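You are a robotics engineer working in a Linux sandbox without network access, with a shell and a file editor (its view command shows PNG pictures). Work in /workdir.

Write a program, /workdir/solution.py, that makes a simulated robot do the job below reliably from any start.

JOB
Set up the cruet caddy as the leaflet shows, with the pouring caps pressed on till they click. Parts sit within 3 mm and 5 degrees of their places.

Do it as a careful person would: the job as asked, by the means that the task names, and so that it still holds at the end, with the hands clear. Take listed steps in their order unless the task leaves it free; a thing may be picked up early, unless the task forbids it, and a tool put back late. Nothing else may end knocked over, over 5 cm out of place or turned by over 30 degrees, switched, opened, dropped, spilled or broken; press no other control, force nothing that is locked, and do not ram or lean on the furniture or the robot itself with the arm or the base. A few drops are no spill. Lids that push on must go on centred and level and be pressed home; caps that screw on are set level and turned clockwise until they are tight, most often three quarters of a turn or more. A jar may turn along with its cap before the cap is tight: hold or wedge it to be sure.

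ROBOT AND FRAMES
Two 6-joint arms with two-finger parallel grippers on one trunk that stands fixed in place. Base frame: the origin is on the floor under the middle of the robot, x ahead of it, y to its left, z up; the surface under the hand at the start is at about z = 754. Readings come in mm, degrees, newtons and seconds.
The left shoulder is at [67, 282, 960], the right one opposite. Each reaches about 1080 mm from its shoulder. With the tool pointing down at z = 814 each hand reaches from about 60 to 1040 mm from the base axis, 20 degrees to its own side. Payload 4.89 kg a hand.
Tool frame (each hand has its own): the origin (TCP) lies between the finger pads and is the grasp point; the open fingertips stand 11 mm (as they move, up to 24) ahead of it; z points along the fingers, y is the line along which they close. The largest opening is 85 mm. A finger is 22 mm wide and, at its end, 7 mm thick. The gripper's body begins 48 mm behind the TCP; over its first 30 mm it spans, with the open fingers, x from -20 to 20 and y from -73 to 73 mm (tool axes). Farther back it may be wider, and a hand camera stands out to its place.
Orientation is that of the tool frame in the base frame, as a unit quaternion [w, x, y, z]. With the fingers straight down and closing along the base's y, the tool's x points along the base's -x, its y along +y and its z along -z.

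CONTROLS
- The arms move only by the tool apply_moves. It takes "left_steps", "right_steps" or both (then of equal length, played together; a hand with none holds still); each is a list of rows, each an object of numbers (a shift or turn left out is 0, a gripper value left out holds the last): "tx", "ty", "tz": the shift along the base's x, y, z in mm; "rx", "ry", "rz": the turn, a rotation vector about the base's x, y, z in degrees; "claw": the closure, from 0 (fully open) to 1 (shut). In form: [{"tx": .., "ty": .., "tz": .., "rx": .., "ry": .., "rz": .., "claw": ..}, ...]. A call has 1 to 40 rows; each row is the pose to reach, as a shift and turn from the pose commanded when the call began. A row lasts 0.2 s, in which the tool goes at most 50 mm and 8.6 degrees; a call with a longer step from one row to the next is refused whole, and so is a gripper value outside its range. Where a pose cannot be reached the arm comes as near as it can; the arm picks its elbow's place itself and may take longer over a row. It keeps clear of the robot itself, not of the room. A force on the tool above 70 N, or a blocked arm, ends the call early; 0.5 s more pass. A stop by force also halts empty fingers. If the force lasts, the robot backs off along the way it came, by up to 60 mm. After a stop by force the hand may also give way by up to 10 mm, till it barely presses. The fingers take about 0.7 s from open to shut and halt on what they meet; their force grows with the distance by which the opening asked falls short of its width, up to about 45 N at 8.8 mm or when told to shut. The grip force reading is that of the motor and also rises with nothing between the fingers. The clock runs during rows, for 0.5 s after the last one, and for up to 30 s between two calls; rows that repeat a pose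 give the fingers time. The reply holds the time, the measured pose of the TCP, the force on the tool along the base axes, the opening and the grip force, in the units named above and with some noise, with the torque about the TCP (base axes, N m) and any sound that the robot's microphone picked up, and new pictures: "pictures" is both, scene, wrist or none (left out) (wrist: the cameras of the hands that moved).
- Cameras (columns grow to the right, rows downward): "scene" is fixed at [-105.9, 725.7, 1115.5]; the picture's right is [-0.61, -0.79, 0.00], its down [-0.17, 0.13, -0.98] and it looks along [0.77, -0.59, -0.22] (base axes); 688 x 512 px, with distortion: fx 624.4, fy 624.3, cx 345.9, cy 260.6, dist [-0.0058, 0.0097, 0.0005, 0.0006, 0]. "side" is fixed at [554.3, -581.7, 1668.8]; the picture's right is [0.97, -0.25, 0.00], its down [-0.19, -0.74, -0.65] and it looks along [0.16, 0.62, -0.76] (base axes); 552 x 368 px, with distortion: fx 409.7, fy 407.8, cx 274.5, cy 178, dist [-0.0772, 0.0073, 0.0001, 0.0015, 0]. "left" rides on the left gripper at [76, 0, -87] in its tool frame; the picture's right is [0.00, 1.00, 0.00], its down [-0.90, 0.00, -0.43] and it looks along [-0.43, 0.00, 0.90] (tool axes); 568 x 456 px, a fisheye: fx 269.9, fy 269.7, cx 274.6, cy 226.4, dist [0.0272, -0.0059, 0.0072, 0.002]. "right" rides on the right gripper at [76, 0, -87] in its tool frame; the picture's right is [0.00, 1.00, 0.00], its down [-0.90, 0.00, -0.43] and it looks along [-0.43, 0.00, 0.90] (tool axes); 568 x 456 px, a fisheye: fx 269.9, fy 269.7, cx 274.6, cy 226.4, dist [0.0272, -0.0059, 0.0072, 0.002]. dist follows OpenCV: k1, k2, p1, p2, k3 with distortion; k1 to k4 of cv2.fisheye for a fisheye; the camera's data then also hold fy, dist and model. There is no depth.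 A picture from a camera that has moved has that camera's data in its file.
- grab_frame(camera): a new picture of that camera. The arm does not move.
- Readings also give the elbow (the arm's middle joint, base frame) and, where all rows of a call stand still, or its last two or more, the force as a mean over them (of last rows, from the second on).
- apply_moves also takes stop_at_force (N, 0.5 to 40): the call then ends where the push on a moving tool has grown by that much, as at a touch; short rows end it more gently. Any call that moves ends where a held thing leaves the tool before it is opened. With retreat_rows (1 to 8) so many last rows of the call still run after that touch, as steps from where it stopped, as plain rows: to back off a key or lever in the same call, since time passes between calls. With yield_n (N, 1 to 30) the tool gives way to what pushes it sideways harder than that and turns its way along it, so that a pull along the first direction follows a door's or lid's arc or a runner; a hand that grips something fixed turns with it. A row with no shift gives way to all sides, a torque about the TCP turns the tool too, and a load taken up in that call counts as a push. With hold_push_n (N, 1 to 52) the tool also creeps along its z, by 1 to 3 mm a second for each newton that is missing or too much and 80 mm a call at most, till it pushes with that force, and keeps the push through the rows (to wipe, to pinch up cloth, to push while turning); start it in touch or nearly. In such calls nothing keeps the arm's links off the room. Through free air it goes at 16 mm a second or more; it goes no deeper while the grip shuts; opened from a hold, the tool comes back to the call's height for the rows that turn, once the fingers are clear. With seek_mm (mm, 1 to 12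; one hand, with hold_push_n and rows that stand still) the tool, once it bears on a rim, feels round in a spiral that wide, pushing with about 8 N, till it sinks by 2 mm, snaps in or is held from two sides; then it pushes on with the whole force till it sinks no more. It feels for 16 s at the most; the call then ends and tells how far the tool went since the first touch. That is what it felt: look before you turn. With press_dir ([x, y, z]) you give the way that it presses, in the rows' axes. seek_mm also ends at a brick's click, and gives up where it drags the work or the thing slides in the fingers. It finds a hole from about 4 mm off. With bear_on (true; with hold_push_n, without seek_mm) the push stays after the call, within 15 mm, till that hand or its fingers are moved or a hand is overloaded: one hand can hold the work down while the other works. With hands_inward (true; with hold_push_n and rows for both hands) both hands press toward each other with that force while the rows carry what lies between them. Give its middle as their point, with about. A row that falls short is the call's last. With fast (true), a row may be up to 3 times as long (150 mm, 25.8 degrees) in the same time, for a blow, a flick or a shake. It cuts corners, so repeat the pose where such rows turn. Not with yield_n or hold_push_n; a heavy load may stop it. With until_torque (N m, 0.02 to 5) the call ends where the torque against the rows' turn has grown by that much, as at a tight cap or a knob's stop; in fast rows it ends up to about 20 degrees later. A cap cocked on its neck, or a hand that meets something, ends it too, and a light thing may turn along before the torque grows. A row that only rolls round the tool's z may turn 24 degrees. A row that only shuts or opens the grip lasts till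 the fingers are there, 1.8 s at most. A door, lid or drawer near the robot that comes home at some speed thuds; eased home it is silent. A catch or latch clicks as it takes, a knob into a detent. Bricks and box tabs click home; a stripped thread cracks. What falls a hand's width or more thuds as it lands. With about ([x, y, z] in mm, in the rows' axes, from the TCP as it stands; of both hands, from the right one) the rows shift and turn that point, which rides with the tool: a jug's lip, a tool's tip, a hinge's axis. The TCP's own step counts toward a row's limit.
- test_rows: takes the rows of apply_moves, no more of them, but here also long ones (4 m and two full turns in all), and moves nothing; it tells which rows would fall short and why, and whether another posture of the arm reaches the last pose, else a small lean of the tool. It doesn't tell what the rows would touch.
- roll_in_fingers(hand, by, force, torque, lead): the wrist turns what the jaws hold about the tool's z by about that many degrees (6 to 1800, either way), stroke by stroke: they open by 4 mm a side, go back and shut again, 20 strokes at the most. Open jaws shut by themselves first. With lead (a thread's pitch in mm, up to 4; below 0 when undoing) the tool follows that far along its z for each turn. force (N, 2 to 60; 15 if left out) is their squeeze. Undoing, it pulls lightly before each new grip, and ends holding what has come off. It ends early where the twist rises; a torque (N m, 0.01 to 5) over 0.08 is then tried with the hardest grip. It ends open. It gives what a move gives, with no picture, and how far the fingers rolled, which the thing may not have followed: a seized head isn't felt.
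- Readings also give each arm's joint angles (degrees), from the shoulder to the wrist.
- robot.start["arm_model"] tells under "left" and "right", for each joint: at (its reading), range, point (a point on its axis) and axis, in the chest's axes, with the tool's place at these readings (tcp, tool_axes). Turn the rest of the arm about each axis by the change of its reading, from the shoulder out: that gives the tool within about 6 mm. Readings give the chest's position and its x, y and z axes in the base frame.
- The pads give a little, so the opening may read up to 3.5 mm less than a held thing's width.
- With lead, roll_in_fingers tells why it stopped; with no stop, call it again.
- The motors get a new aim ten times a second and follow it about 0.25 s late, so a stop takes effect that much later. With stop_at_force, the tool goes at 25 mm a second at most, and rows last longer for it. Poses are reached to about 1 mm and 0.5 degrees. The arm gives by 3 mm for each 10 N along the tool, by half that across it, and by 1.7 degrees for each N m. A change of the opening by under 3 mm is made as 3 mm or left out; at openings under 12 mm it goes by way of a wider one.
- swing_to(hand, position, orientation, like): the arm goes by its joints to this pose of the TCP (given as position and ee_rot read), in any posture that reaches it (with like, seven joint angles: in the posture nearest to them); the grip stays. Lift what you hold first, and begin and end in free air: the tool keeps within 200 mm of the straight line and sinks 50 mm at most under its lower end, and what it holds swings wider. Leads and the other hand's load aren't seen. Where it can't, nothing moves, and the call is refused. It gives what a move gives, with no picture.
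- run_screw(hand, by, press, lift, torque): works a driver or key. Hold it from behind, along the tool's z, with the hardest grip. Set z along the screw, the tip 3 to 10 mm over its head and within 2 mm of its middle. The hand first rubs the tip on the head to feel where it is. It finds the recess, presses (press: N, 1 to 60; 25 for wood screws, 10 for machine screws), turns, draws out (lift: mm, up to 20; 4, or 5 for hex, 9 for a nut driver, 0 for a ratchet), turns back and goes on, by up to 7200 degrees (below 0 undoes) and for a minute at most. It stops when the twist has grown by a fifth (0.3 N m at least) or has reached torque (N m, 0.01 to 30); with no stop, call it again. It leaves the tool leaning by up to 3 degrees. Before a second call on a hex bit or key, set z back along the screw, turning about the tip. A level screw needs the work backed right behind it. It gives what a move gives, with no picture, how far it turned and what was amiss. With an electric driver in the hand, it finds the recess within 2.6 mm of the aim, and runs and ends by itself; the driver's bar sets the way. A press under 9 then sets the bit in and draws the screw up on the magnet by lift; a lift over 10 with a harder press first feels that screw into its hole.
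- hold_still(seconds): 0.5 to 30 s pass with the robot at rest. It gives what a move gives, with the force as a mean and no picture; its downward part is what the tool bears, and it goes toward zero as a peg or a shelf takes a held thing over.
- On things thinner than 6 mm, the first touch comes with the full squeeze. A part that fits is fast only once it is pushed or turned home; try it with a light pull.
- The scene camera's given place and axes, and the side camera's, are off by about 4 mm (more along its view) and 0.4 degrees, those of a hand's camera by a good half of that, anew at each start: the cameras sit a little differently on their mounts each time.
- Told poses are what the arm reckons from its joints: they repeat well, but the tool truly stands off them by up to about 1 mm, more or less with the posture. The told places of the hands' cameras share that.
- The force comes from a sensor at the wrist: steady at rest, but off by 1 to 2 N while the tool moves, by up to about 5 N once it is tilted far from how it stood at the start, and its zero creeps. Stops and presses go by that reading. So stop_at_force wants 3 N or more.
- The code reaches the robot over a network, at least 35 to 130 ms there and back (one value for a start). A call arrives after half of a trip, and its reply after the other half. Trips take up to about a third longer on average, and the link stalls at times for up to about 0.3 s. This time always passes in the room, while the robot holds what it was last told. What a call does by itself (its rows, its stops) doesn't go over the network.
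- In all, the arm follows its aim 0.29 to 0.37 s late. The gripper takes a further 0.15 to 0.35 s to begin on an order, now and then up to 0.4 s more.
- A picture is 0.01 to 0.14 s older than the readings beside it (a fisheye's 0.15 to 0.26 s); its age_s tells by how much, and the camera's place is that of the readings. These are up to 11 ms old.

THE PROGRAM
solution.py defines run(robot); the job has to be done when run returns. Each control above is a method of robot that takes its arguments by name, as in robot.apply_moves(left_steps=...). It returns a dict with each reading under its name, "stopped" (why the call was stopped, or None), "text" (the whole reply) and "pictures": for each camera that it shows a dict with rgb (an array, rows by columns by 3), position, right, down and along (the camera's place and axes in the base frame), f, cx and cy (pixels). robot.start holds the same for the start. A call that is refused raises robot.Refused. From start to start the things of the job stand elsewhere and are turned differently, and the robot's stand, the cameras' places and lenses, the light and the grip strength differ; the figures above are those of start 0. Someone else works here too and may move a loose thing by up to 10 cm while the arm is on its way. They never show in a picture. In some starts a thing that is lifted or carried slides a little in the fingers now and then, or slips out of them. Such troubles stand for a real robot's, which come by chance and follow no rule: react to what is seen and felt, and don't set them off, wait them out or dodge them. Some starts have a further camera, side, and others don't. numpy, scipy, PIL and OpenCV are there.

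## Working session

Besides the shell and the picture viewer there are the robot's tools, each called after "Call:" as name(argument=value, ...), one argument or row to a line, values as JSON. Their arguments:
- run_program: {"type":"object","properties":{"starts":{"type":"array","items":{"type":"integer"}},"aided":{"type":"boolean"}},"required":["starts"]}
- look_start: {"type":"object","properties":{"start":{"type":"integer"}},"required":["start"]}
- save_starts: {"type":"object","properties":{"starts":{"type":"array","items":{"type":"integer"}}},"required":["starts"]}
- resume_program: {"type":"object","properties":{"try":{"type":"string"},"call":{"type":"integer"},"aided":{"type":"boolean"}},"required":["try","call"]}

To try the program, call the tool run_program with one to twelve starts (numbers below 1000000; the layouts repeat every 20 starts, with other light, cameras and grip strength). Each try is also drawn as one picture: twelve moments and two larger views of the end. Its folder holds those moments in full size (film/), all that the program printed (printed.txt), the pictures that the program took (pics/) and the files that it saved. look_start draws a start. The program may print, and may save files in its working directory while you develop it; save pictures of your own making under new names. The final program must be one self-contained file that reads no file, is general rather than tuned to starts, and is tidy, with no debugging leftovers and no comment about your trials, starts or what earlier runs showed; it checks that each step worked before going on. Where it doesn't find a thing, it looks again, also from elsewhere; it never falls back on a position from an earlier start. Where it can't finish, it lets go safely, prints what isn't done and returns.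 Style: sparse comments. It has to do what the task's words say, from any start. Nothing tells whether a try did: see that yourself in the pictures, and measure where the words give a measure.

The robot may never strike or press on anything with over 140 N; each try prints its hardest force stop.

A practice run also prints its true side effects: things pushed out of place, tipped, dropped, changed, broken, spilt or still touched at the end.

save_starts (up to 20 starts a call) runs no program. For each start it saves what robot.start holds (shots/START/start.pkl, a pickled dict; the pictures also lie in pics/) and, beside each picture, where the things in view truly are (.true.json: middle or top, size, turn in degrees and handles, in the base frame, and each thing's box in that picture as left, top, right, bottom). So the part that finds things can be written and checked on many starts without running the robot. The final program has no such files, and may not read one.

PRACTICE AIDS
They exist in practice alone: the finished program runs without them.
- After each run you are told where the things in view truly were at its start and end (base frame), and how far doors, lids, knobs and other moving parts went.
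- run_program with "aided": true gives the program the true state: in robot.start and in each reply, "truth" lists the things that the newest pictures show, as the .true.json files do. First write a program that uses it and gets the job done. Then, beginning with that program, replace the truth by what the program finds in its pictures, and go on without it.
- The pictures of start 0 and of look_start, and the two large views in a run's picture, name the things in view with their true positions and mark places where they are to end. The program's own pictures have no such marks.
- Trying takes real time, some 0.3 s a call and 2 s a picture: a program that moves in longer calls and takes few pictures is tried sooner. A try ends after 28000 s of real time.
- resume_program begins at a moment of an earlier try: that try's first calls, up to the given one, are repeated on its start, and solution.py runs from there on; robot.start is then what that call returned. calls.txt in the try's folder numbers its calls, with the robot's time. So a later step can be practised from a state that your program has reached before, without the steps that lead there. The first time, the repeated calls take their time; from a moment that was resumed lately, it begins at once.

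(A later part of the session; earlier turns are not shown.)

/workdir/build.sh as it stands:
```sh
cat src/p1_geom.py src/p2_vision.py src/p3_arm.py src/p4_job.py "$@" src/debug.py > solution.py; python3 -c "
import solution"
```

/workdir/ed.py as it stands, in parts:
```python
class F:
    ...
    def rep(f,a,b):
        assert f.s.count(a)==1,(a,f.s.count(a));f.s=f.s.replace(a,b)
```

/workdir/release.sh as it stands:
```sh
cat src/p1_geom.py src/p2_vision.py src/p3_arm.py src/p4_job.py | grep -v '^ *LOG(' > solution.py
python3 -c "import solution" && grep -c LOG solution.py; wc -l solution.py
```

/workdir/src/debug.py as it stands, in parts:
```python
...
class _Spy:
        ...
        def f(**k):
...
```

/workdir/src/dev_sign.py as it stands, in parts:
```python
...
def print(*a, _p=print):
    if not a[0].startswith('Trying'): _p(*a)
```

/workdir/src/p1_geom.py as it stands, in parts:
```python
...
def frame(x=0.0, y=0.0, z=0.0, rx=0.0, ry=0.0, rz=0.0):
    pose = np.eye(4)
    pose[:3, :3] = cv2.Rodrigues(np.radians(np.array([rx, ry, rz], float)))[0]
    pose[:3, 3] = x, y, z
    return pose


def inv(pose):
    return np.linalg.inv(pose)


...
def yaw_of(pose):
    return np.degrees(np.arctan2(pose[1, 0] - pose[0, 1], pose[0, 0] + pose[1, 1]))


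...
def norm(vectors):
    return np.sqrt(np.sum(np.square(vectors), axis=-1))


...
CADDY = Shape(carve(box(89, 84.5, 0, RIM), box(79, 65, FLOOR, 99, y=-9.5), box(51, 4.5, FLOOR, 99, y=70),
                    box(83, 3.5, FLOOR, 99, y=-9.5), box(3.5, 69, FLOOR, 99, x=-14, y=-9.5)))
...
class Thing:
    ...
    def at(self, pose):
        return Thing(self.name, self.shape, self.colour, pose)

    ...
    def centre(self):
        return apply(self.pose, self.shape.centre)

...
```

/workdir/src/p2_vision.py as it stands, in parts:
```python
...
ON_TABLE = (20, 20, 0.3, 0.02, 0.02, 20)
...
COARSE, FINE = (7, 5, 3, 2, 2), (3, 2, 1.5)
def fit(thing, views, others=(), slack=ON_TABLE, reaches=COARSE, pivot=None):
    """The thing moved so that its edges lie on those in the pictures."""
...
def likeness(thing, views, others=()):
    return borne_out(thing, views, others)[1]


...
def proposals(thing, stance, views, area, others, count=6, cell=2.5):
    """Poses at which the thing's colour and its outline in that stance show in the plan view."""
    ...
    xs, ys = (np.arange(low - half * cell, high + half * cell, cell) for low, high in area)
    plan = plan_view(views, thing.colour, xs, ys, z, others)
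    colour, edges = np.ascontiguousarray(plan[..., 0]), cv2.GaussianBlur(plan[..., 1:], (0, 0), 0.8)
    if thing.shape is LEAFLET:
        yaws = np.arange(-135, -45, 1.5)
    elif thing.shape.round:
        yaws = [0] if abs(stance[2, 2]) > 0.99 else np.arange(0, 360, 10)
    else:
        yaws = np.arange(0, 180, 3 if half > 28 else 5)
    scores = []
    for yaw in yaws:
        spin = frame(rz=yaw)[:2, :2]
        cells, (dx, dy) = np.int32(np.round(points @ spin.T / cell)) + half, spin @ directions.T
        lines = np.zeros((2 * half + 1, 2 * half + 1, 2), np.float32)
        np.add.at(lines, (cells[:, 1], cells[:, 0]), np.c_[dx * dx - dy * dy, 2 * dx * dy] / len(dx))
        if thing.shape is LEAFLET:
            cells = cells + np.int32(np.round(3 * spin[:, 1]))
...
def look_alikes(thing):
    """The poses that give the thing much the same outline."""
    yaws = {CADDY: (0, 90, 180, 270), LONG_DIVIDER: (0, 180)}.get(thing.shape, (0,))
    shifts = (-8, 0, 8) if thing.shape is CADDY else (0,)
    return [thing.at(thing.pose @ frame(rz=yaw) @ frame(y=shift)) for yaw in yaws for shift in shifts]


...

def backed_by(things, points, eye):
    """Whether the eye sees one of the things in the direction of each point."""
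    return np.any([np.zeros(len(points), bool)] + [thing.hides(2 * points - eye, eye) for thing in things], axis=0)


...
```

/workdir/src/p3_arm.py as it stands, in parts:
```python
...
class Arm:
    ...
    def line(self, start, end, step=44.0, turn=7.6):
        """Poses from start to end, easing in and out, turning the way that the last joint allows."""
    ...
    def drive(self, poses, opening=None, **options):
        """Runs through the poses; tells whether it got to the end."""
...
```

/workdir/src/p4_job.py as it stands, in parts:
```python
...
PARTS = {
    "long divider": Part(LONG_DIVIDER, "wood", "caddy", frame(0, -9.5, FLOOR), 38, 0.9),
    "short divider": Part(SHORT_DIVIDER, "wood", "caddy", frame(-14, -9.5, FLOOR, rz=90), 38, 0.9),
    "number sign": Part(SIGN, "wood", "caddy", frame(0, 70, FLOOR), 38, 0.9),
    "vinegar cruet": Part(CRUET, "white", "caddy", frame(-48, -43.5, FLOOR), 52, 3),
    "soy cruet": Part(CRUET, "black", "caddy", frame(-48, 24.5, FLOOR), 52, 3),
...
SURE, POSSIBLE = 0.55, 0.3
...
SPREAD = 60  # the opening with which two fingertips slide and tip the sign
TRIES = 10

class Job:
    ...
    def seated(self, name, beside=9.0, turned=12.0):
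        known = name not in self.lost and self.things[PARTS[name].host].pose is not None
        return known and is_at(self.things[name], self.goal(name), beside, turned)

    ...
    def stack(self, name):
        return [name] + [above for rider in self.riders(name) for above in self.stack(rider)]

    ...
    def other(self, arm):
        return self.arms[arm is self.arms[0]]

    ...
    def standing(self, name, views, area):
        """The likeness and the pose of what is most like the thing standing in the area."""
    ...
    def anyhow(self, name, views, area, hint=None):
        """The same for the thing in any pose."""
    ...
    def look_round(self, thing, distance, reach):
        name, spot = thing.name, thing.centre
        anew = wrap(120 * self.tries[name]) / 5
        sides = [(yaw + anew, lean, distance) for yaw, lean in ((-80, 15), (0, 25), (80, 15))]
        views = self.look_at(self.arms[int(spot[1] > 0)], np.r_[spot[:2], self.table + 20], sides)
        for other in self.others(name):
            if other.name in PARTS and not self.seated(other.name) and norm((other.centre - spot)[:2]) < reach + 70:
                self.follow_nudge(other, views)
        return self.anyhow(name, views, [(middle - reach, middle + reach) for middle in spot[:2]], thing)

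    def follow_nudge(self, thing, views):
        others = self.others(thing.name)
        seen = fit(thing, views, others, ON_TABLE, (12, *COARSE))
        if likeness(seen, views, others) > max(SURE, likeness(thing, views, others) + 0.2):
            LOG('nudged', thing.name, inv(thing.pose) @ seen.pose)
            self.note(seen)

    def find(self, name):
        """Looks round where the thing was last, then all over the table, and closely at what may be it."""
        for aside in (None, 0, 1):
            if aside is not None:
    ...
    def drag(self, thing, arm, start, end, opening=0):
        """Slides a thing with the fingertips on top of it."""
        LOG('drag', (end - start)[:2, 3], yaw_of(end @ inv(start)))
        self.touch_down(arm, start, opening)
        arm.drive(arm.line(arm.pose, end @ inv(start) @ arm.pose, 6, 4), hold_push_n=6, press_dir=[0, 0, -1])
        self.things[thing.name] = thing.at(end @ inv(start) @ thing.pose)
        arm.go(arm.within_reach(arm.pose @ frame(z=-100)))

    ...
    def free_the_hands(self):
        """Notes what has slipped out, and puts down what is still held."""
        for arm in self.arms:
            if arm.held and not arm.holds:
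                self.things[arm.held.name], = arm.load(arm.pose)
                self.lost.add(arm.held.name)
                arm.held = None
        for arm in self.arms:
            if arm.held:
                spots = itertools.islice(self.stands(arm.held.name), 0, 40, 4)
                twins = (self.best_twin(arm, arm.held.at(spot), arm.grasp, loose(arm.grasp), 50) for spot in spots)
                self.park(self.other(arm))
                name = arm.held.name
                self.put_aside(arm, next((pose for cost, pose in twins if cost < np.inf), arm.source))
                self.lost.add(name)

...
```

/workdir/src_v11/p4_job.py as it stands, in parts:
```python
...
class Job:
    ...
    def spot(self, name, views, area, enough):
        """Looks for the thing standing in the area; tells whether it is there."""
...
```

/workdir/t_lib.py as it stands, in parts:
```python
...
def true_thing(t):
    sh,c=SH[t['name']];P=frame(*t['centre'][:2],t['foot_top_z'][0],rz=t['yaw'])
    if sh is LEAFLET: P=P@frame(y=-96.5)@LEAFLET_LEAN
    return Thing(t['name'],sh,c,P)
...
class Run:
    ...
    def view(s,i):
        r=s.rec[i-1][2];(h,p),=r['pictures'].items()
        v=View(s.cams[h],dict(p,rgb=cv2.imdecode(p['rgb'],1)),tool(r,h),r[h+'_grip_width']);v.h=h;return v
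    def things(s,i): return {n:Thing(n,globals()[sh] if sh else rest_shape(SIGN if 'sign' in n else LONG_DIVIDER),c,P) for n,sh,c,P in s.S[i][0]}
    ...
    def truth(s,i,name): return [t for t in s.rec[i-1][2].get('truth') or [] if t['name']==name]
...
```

View /workdir/v/a.png

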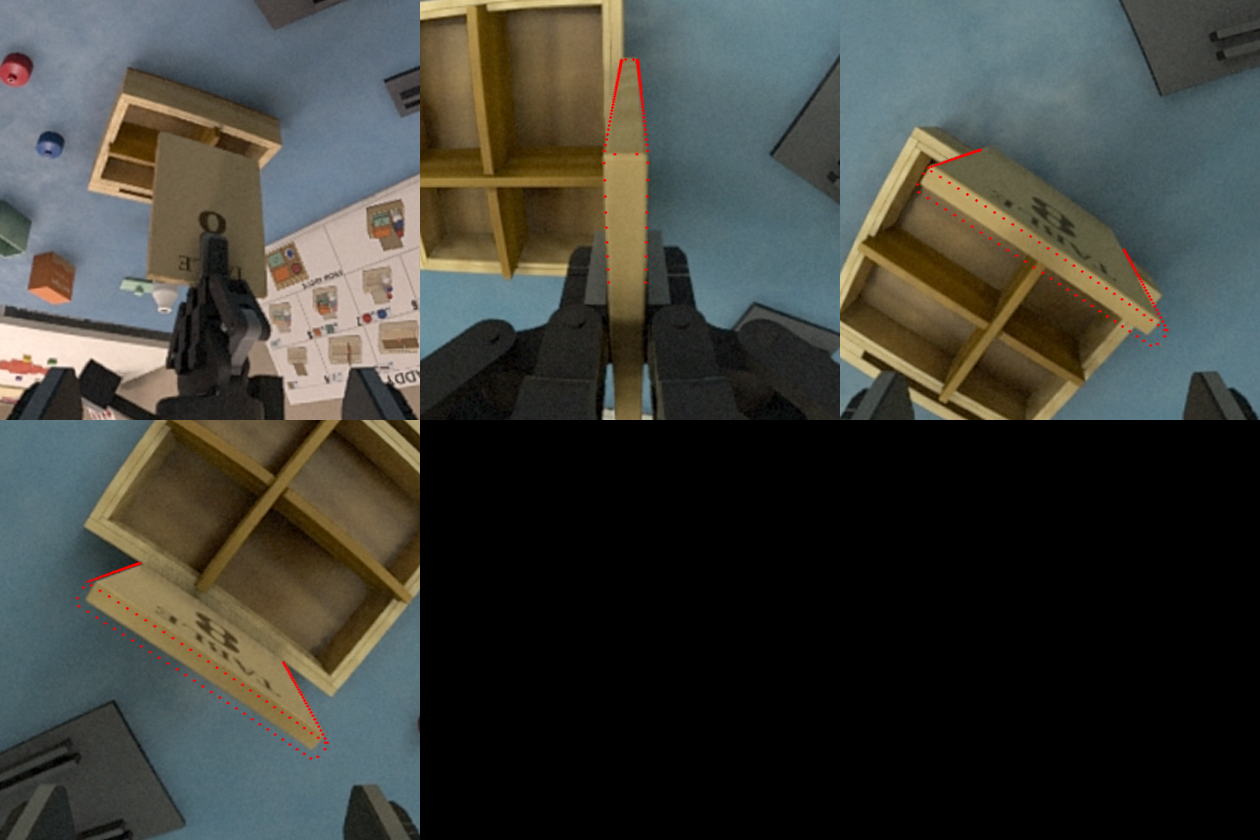

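```bash
cd /workdir; cat > t_cad.py <<'E'
from t_lib import *
R=Run('026_start158')
ids=[i for i in R.S if 246<=i<=258];print(ids)
for grp in (ids[:3],ids[3:]):
    V=[R.view(i) for i in grp];T=R.things(grp[0]);print(list(T))
    tr=R.truth(grp[1],'cruet caddy')[0];print(tr)
    others=[t for n,t in T.items() if 'divider' not in n or 'rest' in n]
    c=true_thing(tr);c.name='caddy'
    print('true',likeness(c,V,others),likeness(fit(c,V,others),V,others))
    area=[(m-160,m+160) for m in c.centre[:2]]
    for pose in proposals(c,frame(z=R.table),V,area,others):
        print('prop',pose[:3,3],yaw_of(pose))
        for g in look_alikes(c.at(pose)):
            g=fit(g,V,others);print('   ',g.pose[:3,3],round(yaw_of(g.pose)),round(likeness(g,V,others),2))
E
python3 t_cad.py
```

```text
[248, 250, 252, 254, 256, 258]
['long divider', 'short divider', 'vinegar cruet', 'soy cruet', 'blue cap', 'red cap', 'chilli pot', 'wipes carton', 'pot lid', 'leaflet', 'easel', 'rest of the long divider', 'rest of the number sign', 'rest of the short divider']
{'name': 'cruet caddy', 'centre': [647.0, 62.0, 766.0], 'size': [178.0, 169.0, 46.0], 'yaw': -171.0, 'tilt': 0, 'foot_top_z': [743.0, 789.0]}
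true 0.8846917592155387 0.8895487076297667
prop [647.    62.   742.95] 9.0
    [648.56  52.5  742.75] 9 0.57
    [646.97  62.13 742.88] 9 0.74
    [645.42  71.56 742.9 ] 9 0.62
    [652.75  58.31 742.72] 99 0.6
    [652.73  58.31 742.72] 99 0.6
    [643.14  56.74 742.96] 99 0.58
    [645.32  71.95 742.97] -171 0.66
    [646.96  62.11 742.91] -171 0.89
    [648.55  52.56 742.82] -171 0.63
    [643.09  56.73 743.  ] -81 0.61
    [643.08  56.73 743.  ] -81 0.61
    [652.84  58.28 742.8 ] -81 0.58
prop [724.5   82.   742.95] 102.0
    [733.27  82.35 742.98] 101 0.28
    [725.39  80.98 743.  ] 101 0.32
    [716.95  79.15 742.79] 100 0.3
    [725.4   86.13 742.83] -169 0.28
    [727.88  75.64 742.87] -170 0.39
    [727.95  75.42 742.91] -171 0.39
    [715.93  78.9  742.95] -80 0.29
    [725.23  80.64 743.05] -80 0.29
    [734.57  82.52 742.98] -79 0.28
    [728.25  75.94 742.95] 10 0.33
    [728.1   77.05 742.81] 11 0.31
    [726.4   87.11 742.74] 12 0.27
prop [579.5   69.5  742.95] 9.0
    [580.17  60.61 743.01] 10 0.3
    [578.67  70.2  742.81] 9 0.33
    [577.74  76.46 742.48] 9 0.22
    [586.05  65.2  742.9 ] 100 0.2
    [581.41  67.56 742.92] 97 0.16
    [575.65  63.79 742.97] 100 0.15
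    [577.92  76.31 742.53] -171 0.15
    [579.21  67.3  742.24] -171 0.2
    [580.51  60.92 742.98] -170 0.24
    [575.65  64.48 743.11] -80 0.17
    [581.52  67.55 742.94] -82 0.18
    [586.78  66.18 743.21] -80 0.22
['long divider', 'short divider', 'vinegar cruet', 'soy cruet', 'blue cap', 'red cap', 'chilli pot', 'wipes carton', 'pot lid', 'leaflet', 'easel', 'rest of the long divider', 'rest of the number sign', 'rest of the short divider']
{'name': 'cruet caddy', 'centre': [647.0, 62.0, 766.0], 'size': [178.0, 169.0, 46.0], 'yaw': -171.0, 'tilt': 0, 'foot_top_z': [743.0, 789.0]}
true 0.8612952215547812 0.8628046756373556
prop [647.    62.   742.95] 9.0
    [648.67  52.64 743.1 ] 9 0.57
    [647.08  62.29 743.14] 9 0.7
    [645.53  71.5  743.06] 9 0.61
    [652.64  58.46 742.93] 99 0.57
    [652.62  58.46 742.94] 99 0.57
    [643.37  56.92 743.26] 99 0.54
    [645.42  72.08 743.21] -171 0.63
    [647.05  62.33 743.2 ] -171 0.86
    [648.69  52.61 743.04] -171 0.65
    [643.29  56.92 743.26] -81 0.58
    [643.3   56.92 743.27] -81 0.58
    [652.64  58.42 742.97] -81 0.55
prop [724.5   82.   742.95] 102.0
    [732.16  82.41 742.9 ] 102 0.28
    [724.94  80.5  743.32] 100 0.32
    [718.83  79.18 743.17] 100 0.29
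    [724.31  86.24 742.83] -169 0.27
    [725.48  75.66 742.96] -170 0.4
    [724.37  74.97 743.03] -171 0.42
    [718.85  79.35 743.24] -80 0.26
    [725.76  80.28 743.28] -81 0.26
    [736.97  82.93 743.14] -80 0.26
    [729.45  76.43 742.88] 10 0.31
    [726.62  82.09 743.08] 15 0.26
    [725.6   86.56 742.65] 12 0.28
prop [579.5   69.5  742.95] 9.0
    [580.85  60.71 743.02] 10 0.31
    [579.26  70.23 743.16] 10 0.33
    [577.64  80.2  743.08] 10 0.19
    [585.07  65.09 742.69] 100 0.21
    [581.4   66.68 742.88] 97 0.14
    [574.48  64.19 742.81] 99 0.16
    [577.83  80.41 743.04] -170 0.14
    [579.51  69.71 742.88] -170 0.18
    [580.75  60.94 743.11] -170 0.26
    [574.04  64.98 742.81] -82 0.16
    [579.6   64.39 742.96] -80 0.18
    [585.54  65.38 742.86] -80 0.21
```

```bash
cd /workdir; cat ed.py; cp -r src src_v26; cat > e.py <<'E'
from ed import F
with F('p2_vision.py') as f:
    f.rep("yaws = np.arange(0, 180, 3 if half > 28 else 5)","yaws = np.arange(0, 360 if thing.shape is CADDY else 180, 3 if half > 28 else 5)")
    f.rep("shifts = (-8, 0, 8) if","shifts = range(-18, 19, 9) if")
    f.rep('''def backed_by(''','''def around(spot, reach):
    return [(middle - reach, middle + reach) for middle in spot[:2]]


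def backed_by(''')
with F('p4_job.py') as f:
    f.rep('''        for other in self.others(name):
            if other.name in PARTS and not self.seated(other.name) and norm((other.centre - spot)[:2]) < reach + 70:
                self.follow_nudge(other, views)
        return self.anyhow(name, views, [(middle - reach, middle + reach) for middle in spot[:2]], thing)

    def follow_nudge(self, thing, views):
        others = self.others(thing.name)
        seen = fit(thing, views, others, ON_TABLE, (12, *COARSE))
        if likeness(seen, views, others) > max(SURE, likeness(thing, views, others) + 0.2):
''','''        for other in self.others(name):
            loose_part = other.name in PARTS and not self.seated(other.name)
            if (loose_part or other.shape is CADDY) and norm((other.centre - spot)[:2]) < reach + other.shape.radius + 40:
                self.follow_nudge(other, views)
        return self.anyhow(name, views, around(spot, reach), thing)

    def follow_nudge(self, thing, views):
        """Keeps a pose nearby if the views bear it out much better than the one that is known."""
        others = self.others(*self.stack(thing.name))
        before = likeness(thing, views, others)
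        seen = fit(thing, views, others, ON_TABLE, (12, *COARSE))
        if thing.shape is CADDY and before < SURE:
            _, seen = self.standing(thing.name, views, around(thing.centre, 160))
        if seen and likeness(seen, views, others) > max(SURE, before + 0.2):
''')
    f.rep('''        arm.drive(arm.line(arm.pose, end @ inv(start) @ arm.pose, 6, 4), hold_push_n=6, press_dir=[0, 0, -1])
''','''        poses = arm.line(arm.pose, end @ inv(start) @ arm.pose, 5, 4)
        arm.drive(poses, hold_push_n=6, press_dir=[0, 0, -1], stop_at_force=25)
''')
    f.rep("TRIES = 10","TRIES = 14")
E
python3 e.py; grep -v "stops so far" runs/026_start155/log.txt | awk -F'[][]' '$2>=95' | grep -v -E "standing number|track" | cut -c1-150
```

```text
class F:
    def __init__(f,p): f.p='src/'+p;f.s=open(f.p).read()
    def __enter__(f): return f
    def __exit__(f,e,*a):
        if not e: open(f.p,'w').write(f.s)
    def sub(f,a,b,new):
        i=f.s.index(a);j=f.s.index(b,i) if b else len(f.s);f.s=f.s[:i]+new+f.s[j:]
    def rep(f,a,b):
        assert f.s.count(a)==1,(a,f.s.count(a));f.s=f.s.replace(a,b)
[102] grip 8.10 31.70
[102] held 0.93
[107] TROUBLE DROP
[113] anyhow number sign 0.92 (682.27 277.97 39.80) 68.10
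[119] anyhow number sign 0.91 (681.99 278.11 40.06) 67.87
[119] == number sign 38 ()
[119] drag (118.91 16.15) 0.00
[123]   * {'stopped': 'stopped in row 25 (left hand): the force on the tool changed by as much as '}
[132] anyhow number sign 0.95 (711.64 290.57 33.70) 78.29
[138] anyhow number sign 0.96 (711.49 290.77 33.78) 78.21
[138] == number sign 38 ()
[138] drag (119.43 -11.63) 0.00
[143]   * {'stopped': 'stopped in row 3 (left hand): the force on the tool changed by as much as w'}
[152] anyhow number sign 0.88 (755.30 309.07 7.63) 93.16
[158] anyhow number sign 0.95 (755.25 310.06 7.42) 92.95
[158] == number sign 38 ()
[158] drag (85.87 -83.82) 0.00
[171] anyhow number sign 0.94 (858.70 242.69 3.02) 90.11
[177] anyhow number sign 0.96 (858.68 242.86 3.09) 90.02
[177] == number sign 38 ()
[177] drag (-51.73 -55.08) 5.16
[190] anyhow number sign 0.93 (807.03 188.58 3.33) 89.98
[196] anyhow number sign 0.92 (806.94 188.30 3.25) 90.03
[196] == number sign 38 ()
[196] == tip
[200] over 0.50
[208] standing caddy 0.91 <655.31 138.48 751.47 | -0.01 -0.00 88.36>
[214] standing caddy 0.90 <655.27 138.36 751.64 | -0.01 -0.00 88.37>
[220] anyhow number sign 0.88 (792.69 187.86 3.24) 89.98
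[226] anyhow number sign 0.92 (793.40 188.05 3.07) 90.03
[226] == number sign 38 ()
[226] == tip
[230] over 0.68
[238] standing caddy 0.90 <649.39 137.75 751.78 | -0.01 -0.00 88.61>
[244] standing caddy 0.89 <649.34 137.85 751.83 | -0.01 -0.00 88.62>
[250] anyhow number sign 0.92 (785.51 187.66 3.24) 90.19
[256] anyhow number sign 0.96 (785.14 187.40 3.61) 89.85
[256] == number sign 38 ()
[256] == tip
[260] over 0.28
[268] standing caddy 0.92 <638.08 136.79 751.69 | -0.00 0.00 89.45>
[274] standing caddy 0.90 <637.82 136.99 751.68 | -0.01 -0.00 89.47>
[280] anyhow number sign 0.98 (727.19 187.96 49.54) 89.99
[286] anyhow number sign 0.93 (726.98 188.26 49.71) 89.90
[286] == number sign 38 ((85.63 left 8 14.90 37.50) (3.85 right 8 37.50 0.01))
[294] grip 8.10 31.40
[294] held 0.90
[305] grip 8.10 31.90
[305] held 0.92
[311] aside 7
[313] load <-0.70 -0.05 0.74 | -0.00 0.23 -0.00> 0.81 0.81
[318] lowered 35.66 <1.05 -0.32 35.66 | 0.08 0.12 0.13>
[320] lowered 37.06 <-0.33 0.19 37.06 | -0.00 0.20 0.13>
[322] lowered 36.36 <0.46 -0.73 36.36 | 0.08 0.12 0.13>
[324] lowered -0.84 <1.22 0.71 -0.84 | 0.00 0.04 0.13>
[330] sits number sign <-0.71 70.34 8.00 | -0.00 -0.00 0.13> <-0.71 0.34 -0.00 | -0.00 -0.00 0.13>
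[331] cpu 462.06
```

```bash
cd /workdir; for d in runs/0*_start*; do [ -f $d/printed.txt ] && s=$(cat $d/printed.txt $d/log.txt 2>/dev/null | grep -o "the [a-z ]* has slipped out" | sort -u | tr '\n' ';') && [ -n "$s" ] && echo "$d $s"; done | sed 's/ has slipped out//g; s/runs.//' ; ls -d runs/0*_start* | wc -l
```

```text
96
```

```bash
cd /workdir; sh build.sh; echo ok
```

```text
ok
```

```bash
cd /workdir; ls runs | sed 's/_start/:/' | tr '\n' ' '; echo; grep -l "slipped" runs/*/log.txt | wc -l; grep -h -o "stopped in row [0-9]* ([a-z]* hand): [a-z ]*" runs/*/log.txt | sed 's/.*): //' | sort | uniq -c; cat slips.py drops.py | head -60
```

```text
002:0 003:0 004:20 004:21 004:22 004:23 004:24 004:25 004:26 004:27 004:28 004:29 005:3 006:3 007:41 007:43 007:44 007:48 007:49 007:53 007:54 007:56 007:58 007:59 008:49 009:49 010:48 010:56 010:60 010:65 011:62 011:66 011:67 011:70 011:71 011:72 011:75 011:77 012:81 012:84 012:88 012:89 012:93 012:99 013:101 013:104 013:108 014:101 014:108 015:108 016:115 016:117 017:120 017:121 017:122 017:123 017:124 017:125 017:126 017:127 017:128 017:129 017:130 017:135 018:131 018:132 018:133 018:134 018:136 018:138 019:139 019:140 019:141 019:143 019:146 019:149 019:150 020:139 020:140 020:149 020:150 020:151 020:152 021:150 022:150 023:150 024:150 025:150 025:151 025:152 025:153 026:154 026:155 026:156 026:157 026:158 
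0
    294 the force on the tool changed by as much as
    580 the force on the tool changed by as much as 
    275 the force on the tool changed by as much as w
    123 the force on the tool changed by as much as was asked
      3 the force on the tool passed its limit at 
     61 the held thing left the tool
import glob,pickle,re,os
for d in sorted(glob.glob('runs/*')):
    if not os.path.exists(d+'/log.txt') or int(d[5:8]) in (12,13,14,15): continue
    L=open(d+'/log.txt').read().split('\n');cur=''
    for l in L:
        if ' == ' in l: cur=l[:30]
        if '*' in l and 'left the tool' in l:
            i=int(l[1:l.index(']')]);s,rec=pickle.load(open(d+'/rec.pkl','rb'));n,k,r=rec[i-1];h='left' if 'left_steps' in k else 'right'
            print(d,cur,rec[i-2][2][h+'_position'],r[h+'_position'])
from t_lib import *
import glob,re
TN={'pot lid':'chilli pot lid','blue cap':'pouring cap','red cap':'pouring cap','caddy':'cruet caddy'}
def drops(d):
    R=Run(d);keys=sorted(R.S);first={}
    for i in keys: first={**first,**R.things(i)}
    for l in open(d+'/log.txt'):
        m=re.match(r'\[(\d+)\] DROP ([a-z ]+) (\S+) (\S+)',l)
        if m:
            idx=[i for i in keys if i<=int(m[1])][-3:];n=m[2];xy=np.array([float(m[3]),float(m[4])])
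            tr=R.truth(idx[-1],TN.get(n,n)) or R.truth(idx[-2],TN.get(n,n))
            t=min(tr,key=lambda t:norm(t['centre'][:2]-xy)) if tr else None
            yield R,first[n],[R.view(i) for i in idx],list(R.things(idx[-1]).values()),xy,t
if __name__=='__main__':
    ims=[]
    for d in sorted(glob.glob('runs/012_*')):
        o=[]
        for R,th,V,oth,xy,t in drops(d):
            o.append('%s %s'%(th.name[:5],t and t['tilt']))
            if t and t['tilt']>3:
                im=crop(V[1],[],np.array(t['centre']),3 if 'cap' in th.name else 1.4 if th.colour=='wood' else 2,230);cv2.putText(im,'%s %s %d'%(d[-2:],th.name[:5],t['tilt']),(2,14),0,.5,(0,255,255));ims.append(im)
        print(d,', '.join(o))
    while len(ims)%7: ims.append(ims[0]*0)
    cv2.imwrite('v/a.png',np.vstack([np.hstack(ims[k:k+7]) for k in range(0,len(ims),7)]))
```

```bash
cd /workdir; for d in runs/00[4-9]_* runs/01[0167]_*; do [ -f $d/log.txt ] && grep -v "stops so far" $d/log.txt | awk -v d=$d '/ == /{c=$3" "$4} /left the tool/{print d, c}'; done | sed 's/runs.//'
```

```text
007_start44 red cap
007_start48 long divider
007_start48 long divider
007_start48 long divider
007_start48 blue cap
007_start48 red cap
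007_start49 wipes carton
007_start53 red cap
010_start48 wipes carton
010_start48 wipes carton
010_start60 red cap
010_start65 vinegar cruet
010_start65 vinegar cruet
011_start67 wipes carton
011_start67 wipes carton
011_start71 red cap
011_start72 wipes carton
011_start75 red cap
011_start75 red cap
011_start77 short divider
011_start77 short divider
017_start122 red cap
017_start122 red cap
017_start124 chilli pot
017_start124 chilli pot
017_start127 red cap
017_start128 blue cap
```

Call:
run_program(
  starts=[159,160,161,162,163,164,165,166,167,168,169,170],
  aided=true,
)

```text
start 159: the program ran to its end; ended at 722 s after 305 calls; force stops 0; side effects: none; picture: runs/027_start159/film.png
truly, at the start (base frame, mm): cruet caddy middle [570.0, 41.0, 765.0], turned 171.0 degrees; long divider middle [616.0, 287.0, 776.0], turned -67.0 degrees; short divider middle [539.0, 254.0, 776.0], turned -67.0 degrees; number sign middle [749.0, 303.0, 820.0], turned -92.0 degrees; soy cruet middle [775.0, 149.0, 792.0], turned -98.0 degrees; vinegar cruet middle [646.0, -219.0, 792.0], turned 75.0 degrees; chilli pot middle [480.0, -296.0, 772.0], turned -107.0 degrees; chilli pot lid middle [707.0, -115.0, 757.0], turned 158.0 degrees; wipes carton middle [828.0, -237.0, 780.0], turned -165.0 degrees; pouring cap middle [714.0, 38.0, 755.0], turned 105.0 degrees; pouring cap middle [564.0, -181.0, 755.0], turned 19.0 degrees; divider rest middle [577.0, 270.0, 753.0], turned -67.0 degrees; sign rest middle [749.0, 303.0, 753.0], turned -92.0 degrees
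truly, at the end (base frame, mm): cruet caddy middle [570.0, 41.0, 765.0], turned 171.0 degrees; long divider middle [572.0, 51.0, 776.0], turned 171.0 degrees; short divider middle [586.0, 49.0, 776.0], turned -99.0 degrees; number sign middle [560.0, -28.0, 820.0], turned 171.0 degrees; soy cruet middle [614.0, 10.0, 800.0], turned 178.0 degrees; vinegar cruet middle [624.0, 77.0, 800.0], turned 105.0 degrees; chilli pot middle [543.0, 90.0, 780.0], turned 172.0 degrees; chilli pot lid middle [543.0, 89.0, 818.0], turned 172.0 degrees; wipes carton middle [532.0, 23.0, 788.0], turned 172.0 degrees; pouring cap middle [614.0, 10.0, 853.0], turned 6.0 degrees; pouring cap middle [624.0, 77.0, 853.0], turned 40.0 degrees; divider rest middle [578.0, 271.0, 753.0], turned -67.0 degrees
The caddy is set up.

start 160: the program ran to its end; ended at 818 s after 334 calls; force stops 0; side effects: none; picture: runs/027_start160/film.png
truly, at the start (base frame, mm): cruet caddy middle [622.0, 186.0, 777.0], turned 62.0 degrees; long divider middle [647.0, 460.0, 788.0], turned -84.0 degrees; short divider middle [563.0, 451.0, 788.0], turned -84.0 degrees; number sign middle [767.0, 474.0, 832.0], turned -71.0 degrees; soy cruet middle [846.0, 209.0, 804.0], turned -68.0 degrees; vinegar cruet middle [747.0, 11.0, 804.0], turned -30.0 degrees; chilli pot middle [971.0, -257.0, 784.0], turned 49.0 degrees; chilli pot lid middle [867.0, 57.0, 768.0], turned 9.0 degrees; wipes carton middle [708.0, -252.0, 791.0], turned -101.0 degrees; pouring cap middle [565.0, -111.0, 767.0], turned -179.0 degrees; pouring cap middle [736.0, -88.0, 767.0], turned -58.0 degrees; divider rest middle [605.0, 455.0, 765.0], turned -84.0 degrees; sign rest middle [767.0, 474.0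, 765.0], turned -71.0 degrees
truly, at the end (base frame, mm): cruet caddy middle [622.0, 187.0, 777.0], turned 62.0 degrees; long divider middle [630.0, 183.0, 788.0], turned 62.0 degrees; short divider middle [624.0, 170.0, 788.0], turned 152.0 degrees; number sign middle [560.0, 218.0, 832.0], turned 62.0 degrees; soy cruet middle [579.0, 155.0, 812.0], turned -96.0 degrees; vinegar cruet middle [639.0, 125.0, 812.0], turned -28.0 degrees; chilli pot middle [676.0, 196.0, 792.0], turned -118.0 degrees; chilli pot lid middle [675.0, 196.0, 829.0], turned 62.0 degrees; wipes carton middle [617.0, 228.0, 799.0], turned 62.0 degrees; pouring cap middle [579.0, 155.0, 865.0], turned -176.0 degrees; pouring cap middle [639.0, 125.0, 865.0], turned -41.0 degrees; divider rest middle [605.0, 455.0, 765.0], turned -84.0 degrees
The caddy is set up.

start 161: the program ran to its end; ended at 868 s after 355 calls; force stops 0; side effects: none; picture: runs/027_start161/film.png
truly, at the start (base frame, mm): cruet caddy middle [618.0, 57.0, 767.0], turned -115.0 degrees; long divider middle [737.0, 297.0, 778.0], turned -115.0 degrees; short divider middle [661.0, 332.0, 778.0], turned -115.0 degrees; number sign middle [894.0, 279.0, 822.0], turned -106.0 degrees; soy cruet middle [756.0, -121.0, 794.0], turned -124.0 degrees; vinegar cruet middle [590.0, -149.0, 794.0], turned -17.0 degrees; chilli pot middle [831.0, -2.0, 774.0], turned -41.0 degrees; chilli pot lid middle [748.0, -392.0, 759.0], turned -163.0 degrees; wipes carton middle [909.0, -315.0, 782.0], turned 32.0 degrees; pouring cap middle [600.0, -248.0, 757.0], turned -121.0 degrees; pouring cap middle [737.0, -236.0, 757.0], turned -59.0 degrees; divider rest middle [699.0, 315.0, 755.0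], turned -115.0 degrees; sign rest middle [894.0, 279.0, 755.0], turned -106.0 degrees
truly, at the end (base frame, mm): cruet caddy middle [618.0, 57.0, 767.0], turned -115.0 degrees; long divider middle [609.0, 62.0, 778.0], turned -115.0 degrees; short divider middle [615.0, 74.0, 778.0], turned 155.0 degrees; number sign middle [681.0, 26.0, 823.0], turned -115.0 degrees; soy cruet middle [660.0, 90.0, 802.0], turned -164.0 degrees; vinegar cruet middle [600.0, 119.0, 802.0], turned 2.0 degrees; chilli pot middle [564.0, 45.0, 782.0], turned 64.0 degrees; chilli pot lid middle [564.0, 45.0, 820.0], turned -116.0 degrees; wipes carton middle [626.0, 15.0, 790.0], turned 64.0 degrees; pouring cap middle [660.0, 90.0, 855.0], turned -156.0 degrees; pouring cap middle [600.0, 119.0, 855.0], turned -24.0 degrees
The caddy is set up.

start 162: the program ran to its end; ended at 947 s after 377 calls; force stops 0; side effects: none; picture: runs/027_start162/film.png
truly, at the start (base frame, mm): cruet caddy middle [619.0, 149.0, 763.0], turned -3.0 degrees; long divider middle [648.0, 360.0, 774.0], turned -111.0 degrees; short divider middle [569.0, 390.0, 774.0], turned -111.0 degrees; number sign middle [763.0, 420.0, 818.0], turned -75.0 degrees; soy cruet middle [473.0, -238.0, 790.0], turned -165.0 degrees; vinegar cruet middle [440.0, 55.0, 790.0], turned 166.0 degrees; chilli pot middle [847.0, -2.0, 770.0], turned -10.0 degrees; chilli pot lid middle [709.0, -348.0, 754.0], turned 43.0 degrees; wipes carton middle [755.0, -178.0, 777.0], turned 89.0 degrees; pouring cap middle [976.0, -189.0, 753.0], turned 122.0 degrees; pouring cap middle [618.0, -56.0, 753.0], turned 157.0 degrees; divider rest middle [609.0, 375.0, 751.0], turned -111.0 degrees
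truly, at the end (base frame, mm): cruet caddy middle [619.0, 149.0, 763.0], turned -3.0 degrees; long divider middle [619.0, 139.0, 774.0], turned -3.0 degrees; short divider middle [605.0, 140.0, 774.0], turned 87.0 degrees; number sign middle [624.0, 219.0, 818.0], turned -3.0 degrees; soy cruet middle [573.0, 175.0, 798.0], turned -75.0 degrees; vinegar cruet middle [569.0, 109.0, 798.0], turned 178.0 degrees; chilli pot middle [652.0, 103.0, 778.0], turned 177.0 degrees; chilli pot lid middle [651.0, 103.0, 815.0], turned 178.0 degrees; wipes carton middle [654.0, 172.0, 785.0], turned 177.0 degrees; pouring cap middle [573.0, 175.0, 851.0], turned 136.0 degrees; pouring cap middle [569.0, 109.0, 851.0], turned 169.0 degrees; divider rest middle [609.0, 375.0, 751.0], turned -111.0 degrees
Trying again: the right arm fell short: stopped in row 6 (right hand): the held thing left the tool; the commanded pose is now the measured one
The caddy is set up.

start 163: the program ran to its end; ended at 805 s after 326 calls; force stops 0; side effects: none; picture: runs/027_start163/film.png
truly, at the start (base frame, mm): cruet caddy middle [529.0, 5.0, 766.0], turned -71.0 degrees; long divider middle [539.0, 306.0, 777.0], turned -71.0 degrees; short divider middle [460.0, 279.0, 777.0], turned -71.0 degrees; number sign middle [720.0, 402.0, 821.0], turned -89.0 degrees; soy cruet middle [648.0, -153.0, 793.0], turned -81.0 degrees; vinegar cruet middle [720.0, -187.0, 793.0], turned -174.0 degrees; chilli pot middle [718.0, -399.0, 773.0], turned -49.0 degrees; chilli pot lid middle [840.0, -220.0, 758.0], turned -109.0 degrees; wipes carton middle [809.0, -106.0, 781.0], turned 171.0 degrees; pouring cap middle [636.0, -307.0, 756.0], turned -78.0 degrees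; pouring cap middle [783.0, 39.0, 756.0], turned -87.0 degrees; divider rest middle [499.0, 292.0, 754.0], turned -71.0 degrees; sign rest middle [720.0, 402.0, 754.0], turned -89.0 degrees
truly, at the end (base frame, mm): cruet caddy middle [529.0, 5.0, 766.0], turned -71.0 degrees; long divider middle [520.0, 2.0, 777.0], turned -71.0 degrees; short divider middle [515.0, 15.0, 777.0], turned -161.0 degrees; number sign middle [595.0, 28.0, 821.0], turned 109.0 degrees; soy cruet middle [536.0, 58.0, 801.0], turned -77.0 degrees; vinegar cruet middle [471.0, 36.0, 801.0], turned -163.0 degrees; chilli pot middle [499.0, -41.0, 781.0], turned -71.0 degrees; chilli pot lid middle [499.0, -41.0, 819.0], turned -71.0 degrees; wipes carton middle [563.0, -19.0, 789.0], turned 109.0 degrees; pouring cap middle [536.0, 58.0, 854.0], turned -57.0 degrees; pouring cap middle [471.0, 36.0, 854.0], turned -98.0 degrees; divider rest middle [500.0, 293.0, 754.0], turned -71.0 degrees
Trying again: the right arm fell short: stopped in row 5 (right hand): the held thing left the tool; the commanded pose is now the measured one
The caddy is set up.

start 164: the program ran to its end; ended at 780 s after 309 calls; force stops 0; side effects: none; picture: runs/027_start164/film.png
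truly, at the start (base frame, mm): cruet caddy middle [492.0, 70.0, 773.0], turned -117.0 degrees; long divider middle [711.0, 446.0, 784.0], turned -97.0 degrees; short divider middle [627.0, 456.0, 784.0], turned -97.0 degrees; number sign middle [834.0, 295.0, 828.0], turned -127.0 degrees; soy cruet middle [790.0, 175.0, 800.0], turned 91.0 degrees; vinegar cruet middle [792.0, -92.0, 800.0], turned 95.0 degrees; chilli pot middle [860.0, -17.0, 780.0], turned -179.0 degrees; chilli pot lid middle [818.0, -294.0, 764.0], turned 79.0 degrees; wipes carton middle [682.0, -239.0, 787.0], turned 148.0 degrees; pouring cap middle [655.0, 249.0, 763.0], turned 114.0 degrees; pouring cap middle [517.0, -243.0, 763.0], turned 95.0 degrees; divider rest middle [669.0, 451.0, 761.0], turned -97.0 degrees; sign rest middle [834.0, 295.0, 761.0], turned -127.0 degrees
truly, at the end (base frame, mm): cruet caddy middle [492.0, 70.0, 773.0], turned -117.0 degrees; long divider middle [484.0, 74.0, 784.0], turned -117.0 degrees; short divider middle [490.0, 86.0, 784.0], turned 153.0 degrees; number sign middle [555.0, 38.0, 828.0], turned -117.0 degrees; soy cruet middle [536.0, 101.0, 808.0], turned 79.0 degrees; vinegar cruet middle [476.0, 132.0, 808.0], turned 127.0 degrees; chilli pot middle [438.0, 59.0, 788.0], turned -117.0 degrees; chilli pot lid middle [438.0, 59.0, 825.0], turned 63.0 degrees; wipes carton middle [499.0, 29.0, 795.0], turned 64.0 degrees; pouring cap middle [536.0, 101.0, 861.0], turned 87.0 degrees; pouring cap middle [476.0, 132.0, 861.0], turned 113.0 degrees; divider rest middle [669.0, 451.0, 761.0], turned -97.0 degrees
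The caddy is set up.

start 165: the program ran to its end; ended at 813 s after 323 calls; force stops 0; side effects: none; picture: runs/027_start165/film.png
truly, at the start (base frame, mm): cruet caddy middle [618.0, 66.0, 765.0], turned 85.0 degrees; long divider middle [787.0, 296.0, 776.0], turned -105.0 degrees; short divider middle [706.0, 318.0, 776.0], turned -105.0 degrees; number sign middle [899.0, 246.0, 820.0], turned -99.0 degrees; soy cruet middle [846.0, 123.0, 792.0], turned 28.0 degrees; vinegar cruet middle [791.0, -187.0, 792.0], turned -82.0 degrees; chilli pot middle [844.0, -17.0, 772.0], turned 63.0 degrees; chilli pot lid middle [667.0, -318.0, 757.0], turned -153.0 degrees; wipes carton middle [603.0, -142.0, 780.0], turned -47.0 degrees; pouring cap middle [733.0, -108.0, 755.0], turned -113.0 degrees; pouring cap middle [1069.0, -248.0, 755.0], turned 102.0 degrees; divider rest middle [746.0, 307.0, 753.0], turned -105.0 degrees
truly, at the end (base frame, mm): cruet caddy middle [618.0, 66.0, 765.0], turned 85.0 degrees; long divider middle [628.0, 65.0, 776.0], turned 84.0 degrees; short divider middle [626.0, 51.0, 776.0], turned 175.0 degrees; number sign middle [549.0, 72.0, 820.0], turned 85.0 degrees; soy cruet middle [590.0, 20.0, 800.0], turned 37.0 degrees; vinegar cruet middle [657.0, 14.0, 800.0], turned -72.0 degrees; chilli pot middle [665.0, 96.0, 780.0], turned -95.0 degrees; chilli pot lid middle [664.0, 96.0, 818.0], turned -95.0 degrees; wipes carton middle [597.0, 101.0, 788.0], turned 84.0 degrees; pouring cap middle [590.0, 20.0, 853.0], turned -134.0 degrees; pouring cap middle [657.0, 14.0, 853.0], turned 127.0 degrees
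The caddy is set up.

start 166: the program ran to its end; ended at 850 s after 340 calls; force stops 0; side effects: none; picture: runs/027_start166/film.png
truly, at the start (base frame, mm): cruet caddy middle [585.0, 10.0, 768.0], turned -3.0 degrees; long divider middle [639.0, 340.0, 779.0], turned -58.0 degrees; short divider middle [567.0, 296.0, 779.0], turned -58.0 degrees; number sign middle [799.0, 358.0, 823.0], turned -57.0 degrees; soy cruet middle [744.0, -64.0, 795.0], turned -101.0 degrees; vinegar cruet middle [987.0, -213.0, 795.0], turned 158.0 degrees; chilli pot middle [777.0, -316.0, 775.0], turned -64.0 degrees; chilli pot lid middle [635.0, -281.0, 760.0], turned -166.0 degrees; wipes carton middle [624.0, -398.0, 783.0], turned -127.0 degrees; pouring cap middle [842.0, -5.0, 758.0], turned -74.0 degrees; pouring cap middle [777.0, 32.0, 758.0], turned 166.0 degrees; divider rest middle [603.0, 318.0, 756.0], turned -58.0 degrees
truly, at the end (base frame, mm): cruet caddy middle [585.0, 10.0, 768.0], turned -3.0 degrees; long divider middle [585.0, 1.0, 779.0], turned -3.0 degrees; short divider middle [570.0, 2.0, 779.0], turned -93.0 degrees; number sign middle [588.0, 80.0, 823.0], turned -3.0 degrees; soy cruet middle [538.0, 37.0, 803.0], turned -29.0 degrees; vinegar cruet middle [534.0, -31.0, 803.0], turned 173.0 degrees; chilli pot middle [616.0, -35.0, 783.0], turned -3.0 degrees; chilli pot lid middle [616.0, -35.0, 821.0], turned 177.0 degrees; wipes carton middle [620.0, 33.0, 791.0], turned -3.0 degrees; pouring cap middle [538.0, 37.0, 856.0], turned -32.0 degrees; pouring cap middle [534.0, -31.0, 856.0], turned 148.0 degrees; divider rest middle [604.0, 318.0, 756.0], turned -59.0 degrees
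Trying again: the vinegar cruet is not where it was
The caddy is set up.

start 167: the program ran to its end; ended at 860 s after 343 calls; force stops 0; side effects: none; picture: runs/027_start167/film.png
truly, at the start (base frame, mm): cruet caddy middle [589.0, 194.0, 763.0], turned 166.0 degrees; long divider middle [674.0, 448.0, 774.0], turned -116.0 degrees; short divider middle [599.0, 485.0, 774.0], turned -116.0 degrees; number sign middle [836.0, 380.0, 818.0], turned -92.0 degrees; soy cruet middle [875.0, 135.0, 790.0], turned -126.0 degrees; vinegar cruet middle [834.0, -241.0, 790.0], turned -51.0 degrees; chilli pot middle [640.0, -65.0, 770.0], turned -70.0 degrees; chilli pot lid middle [927.0, -85.0, 755.0], turned 106.0 degrees; wipes carton middle [1040.0, -178.0, 778.0], turned -140.0 degrees; pouring cap middle [792.0, 114.0, 753.0], turned -128.0 degrees; pouring cap middle [668.0, 50.0, 753.0], turned 127.0 degrees; divider rest middle [637.0, 467.0, 751.0], turned -116.0 degrees; sign rest middle [836.0, 380.0, 751.0], turned -92.0 degrees
truly, at the end (base frame, mm): cruet caddy middle [589.0, 194.0, 763.0], turned 166.0 degrees; long divider middle [591.0, 203.0, 774.0], turned 166.0 degrees; short divider middle [605.0, 200.0, 774.0], turned -104.0 degrees; number sign middle [573.0, 126.0, 818.0], turned 166.0 degrees; soy cruet middle [631.0, 160.0, 798.0], turned 145.0 degrees; vinegar cruet middle [646.0, 224.0, 798.0], turned -20.0 degrees; chilli pot middle [566.0, 244.0, 778.0], turned -14.0 degrees; chilli pot lid middle [566.0, 244.0, 816.0], turned 166.0 degrees; wipes carton middle [551.0, 179.0, 786.0], turned 166.0 degrees; pouring cap middle [631.0, 160.0, 851.0], turned -67.0 degrees; pouring cap middle [646.0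, 224.0, 851.0], turned 39.0 degrees; divider rest middle [637.0, 467.0, 751.0], turned -116.0 degrees
The caddy is set up.

start 168: the program ran to its end; ended at 815 s after 328 calls; force stops 0; side effects: none; picture: runs/027_start168/film.png
truly, at the start (base frame, mm): cruet caddy middle [568.0, 67.0, 780.0], turned 96.0 degrees; long divider middle [670.0, 303.0, 791.0], turned -81.0 degrees; short divider middle [587.0, 289.0, 791.0], turned -81.0 degrees; number sign middle [784.0, 223.0, 835.0], turned -67.0 degrees; soy cruet middle [806.0, -84.0, 807.0], turned 143.0 degrees; vinegar cruet middle [616.0, -305.0, 807.0], turned -80.0 degrees; chilli pot middle [606.0, -131.0, 787.0], turned 126.0 degrees; chilli pot lid middle [524.0, -384.0, 771.0], turned -137.0 degrees; wipes carton middle [728.0, -278.0, 794.0], turned -78.0 degrees; pouring cap middle [777.0, -370.0, 770.0], turned -103.0 degrees; pouring cap middle [696.0, -183.0, 770.0], turned 161.0 degrees; divider rest middle [629.0, 296.0, 768.0], turned -81.0 degrees; sign rest middle [784.0, 223.0, 768.0], turned -67.0 degrees
truly, at the end (base frame, mm): cruet caddy middle [569.0, 67.0, 780.0], turned 96.0 degrees; long divider middle [578.0, 68.0, 791.0], turned 96.0 degrees; short divider middle [579.0, 55.0, 791.0], turned 6.0 degrees; number sign middle [499.0, 61.0, 835.0], turned -84.0 degrees; soy cruet middle [550.0, 16.0, 815.0], turned 134.0 degrees; vinegar cruet middle [617.0, 25.0, 815.0], turned -38.0 degrees; chilli pot middle [609.0, 106.0, 795.0], turned 96.0 degrees; chilli pot lid middle [608.0, 106.0, 832.0], turned -84.0 degrees; wipes carton middle [541.0, 98.0, 802.0], turned 96.0 degrees; pouring cap middle [550.0, 16.0, 868.0], turned -46.0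 degrees; pouring cap middle [617.0, 25.0, 868.0], turned -117.0 degrees; divider rest middle [628.0, 296.0, 768.0], turned -81.0 degrees
Trying again: the right arm fell short: stopped in row 8 (right hand): the held thing left the tool; the commanded pose is now the measured one
The caddy is set up.

start 169: the program ran to its end; ended at 812 s after 318 calls; force stops 0; side effects: none; picture: runs/027_start169/film.png
truly, at the start (base frame, mm): cruet caddy middle [730.0, 64.0, 766.0], turned -33.0 degrees; long divider middle [670.0, 313.0, 777.0], turned -87.0 degrees; short divider middle [586.0, 308.0, 777.0], turned -87.0 degrees; number sign middle [806.0, 326.0, 821.0], turned -73.0 degrees; soy cruet middle [607.0, -287.0, 793.0], turned 89.0 degrees; vinegar cruet middle [619.0, -466.0, 793.0], turned -40.0 degrees; chilli pot middle [544.0, -140.0, 773.0], turned -95.0 degrees; chilli pot lid middle [816.0, -152.0, 757.0], turned 128.0 degrees; wipes carton middle [818.0, -329.0, 780.0], turned 58.0 degrees; pouring cap middle [682.0, -163.0, 756.0], turned 151.0 degrees; pouring cap middle [489.0, 51.0, 756.0], turned 43.0 degrees; divider rest middle [628.0, 311.0, 754.0], turned -87.0 degrees; sign rest middle [806.0, 326.0, 754.0], turned -73.0 degrees
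truly, at the end (base frame, mm): cruet caddy middle [730.0, 64.0, 766.0], turned -33.0 degrees; long divider middle [724.0, 55.0, 777.0], turned -33.0 degrees; short divider middle [712.0, 63.0, 777.0], turned 57.0 degrees; number sign middle [768.0, 122.0, 821.0], turned -33.0 degrees; soy cruet middle [703.0, 111.0, 801.0], turned 145.0 degrees; vinegar cruet middle [666.0, 53.0, 801.0], turned 2.0 degrees; chilli pot middle [734.0, 8.0, 781.0], turned -33.0 degrees; chilli pot lid middle [734.0, 9.0, 818.0], turned 147.0 degrees; wipes carton middle [771.0, 65.0, 788.0], turned 147.0 degrees; pouring cap middle [703.0, 111.0, 854.0], turned 177.0 degrees; pouring cap middle [666.0, 53.0, 854.0], turned 55.0 degrees; divider rest middle [628.0, 311.0, 754.0], turned -87.0 degrees
Trying again: the wipes carton is not where it was
The caddy is set up.

start 170: the program ran to its end; ended at 860 s after 338 calls; force stops 0; side effects: none; picture: runs/027_start170/film.png
truly, at the start (base frame, mm): cruet caddy middle [806.0, 84.0, 773.0], turned -9.0 degrees; long divider middle [681.0, 356.0, 784.0], turned -89.0 degrees; short divider middle [597.0, 356.0, 784.0], turned -89.0 degrees; number sign middle [897.0, 453.0, 828.0], turned -87.0 degrees; soy cruet middle [791.0, -321.0, 800.0], turned -115.0 degrees; vinegar cruet middle [682.0, -141.0, 800.0], turned 73.0 degrees; chilli pot middle [746.0, -58.0, 780.0], turned -20.0 degrees; chilli pot lid middle [585.0, -46.0, 764.0], turned 138.0 degrees; wipes carton middle [840.0, -89.0, 787.0], turned -118.0 degrees; pouring cap middle [477.0, -141.0, 763.0], turned -132.0 degrees; pouring cap middle [660.0, 150.0, 763.0], turned -95.0 degrees; divider rest middle [639.0, 356.0, 761.0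], turned -89.0 degrees
truly, at the end (base frame, mm): cruet caddy middle [806.0, 84.0, 773.0], turned -9.0 degrees; long divider middle [805.0, 75.0, 784.0], turned -9.0 degrees; short divider middle [791.0, 77.0, 784.0], turned 81.0 degrees; number sign middle [817.0, 153.0, 828.0], turned 171.0 degrees; soy cruet middle [763.0, 115.0, 808.0], turned -34.0 degrees; vinegar cruet middle [752.0, 49.0, 808.0], turned 79.0 degrees; chilli pot middle [833.0, 36.0, 788.0], turned -9.0 degrees; chilli pot lid middle [833.0, 36.0, 825.0], turned 171.0 degrees; wipes carton middle [844.0, 103.0, 795.0], turned -9.0 degrees; pouring cap middle [763.0, 115.0, 861.0], turned -36.0 degrees; pouring cap middle [752.0, 49.0, 861.0], turned -104.0 degrees; divider rest middle [638.0, 356.0, 761.0], turned -89.0 degrees
Trying again: the wipes carton is not where it was
The caddy is set up.
```

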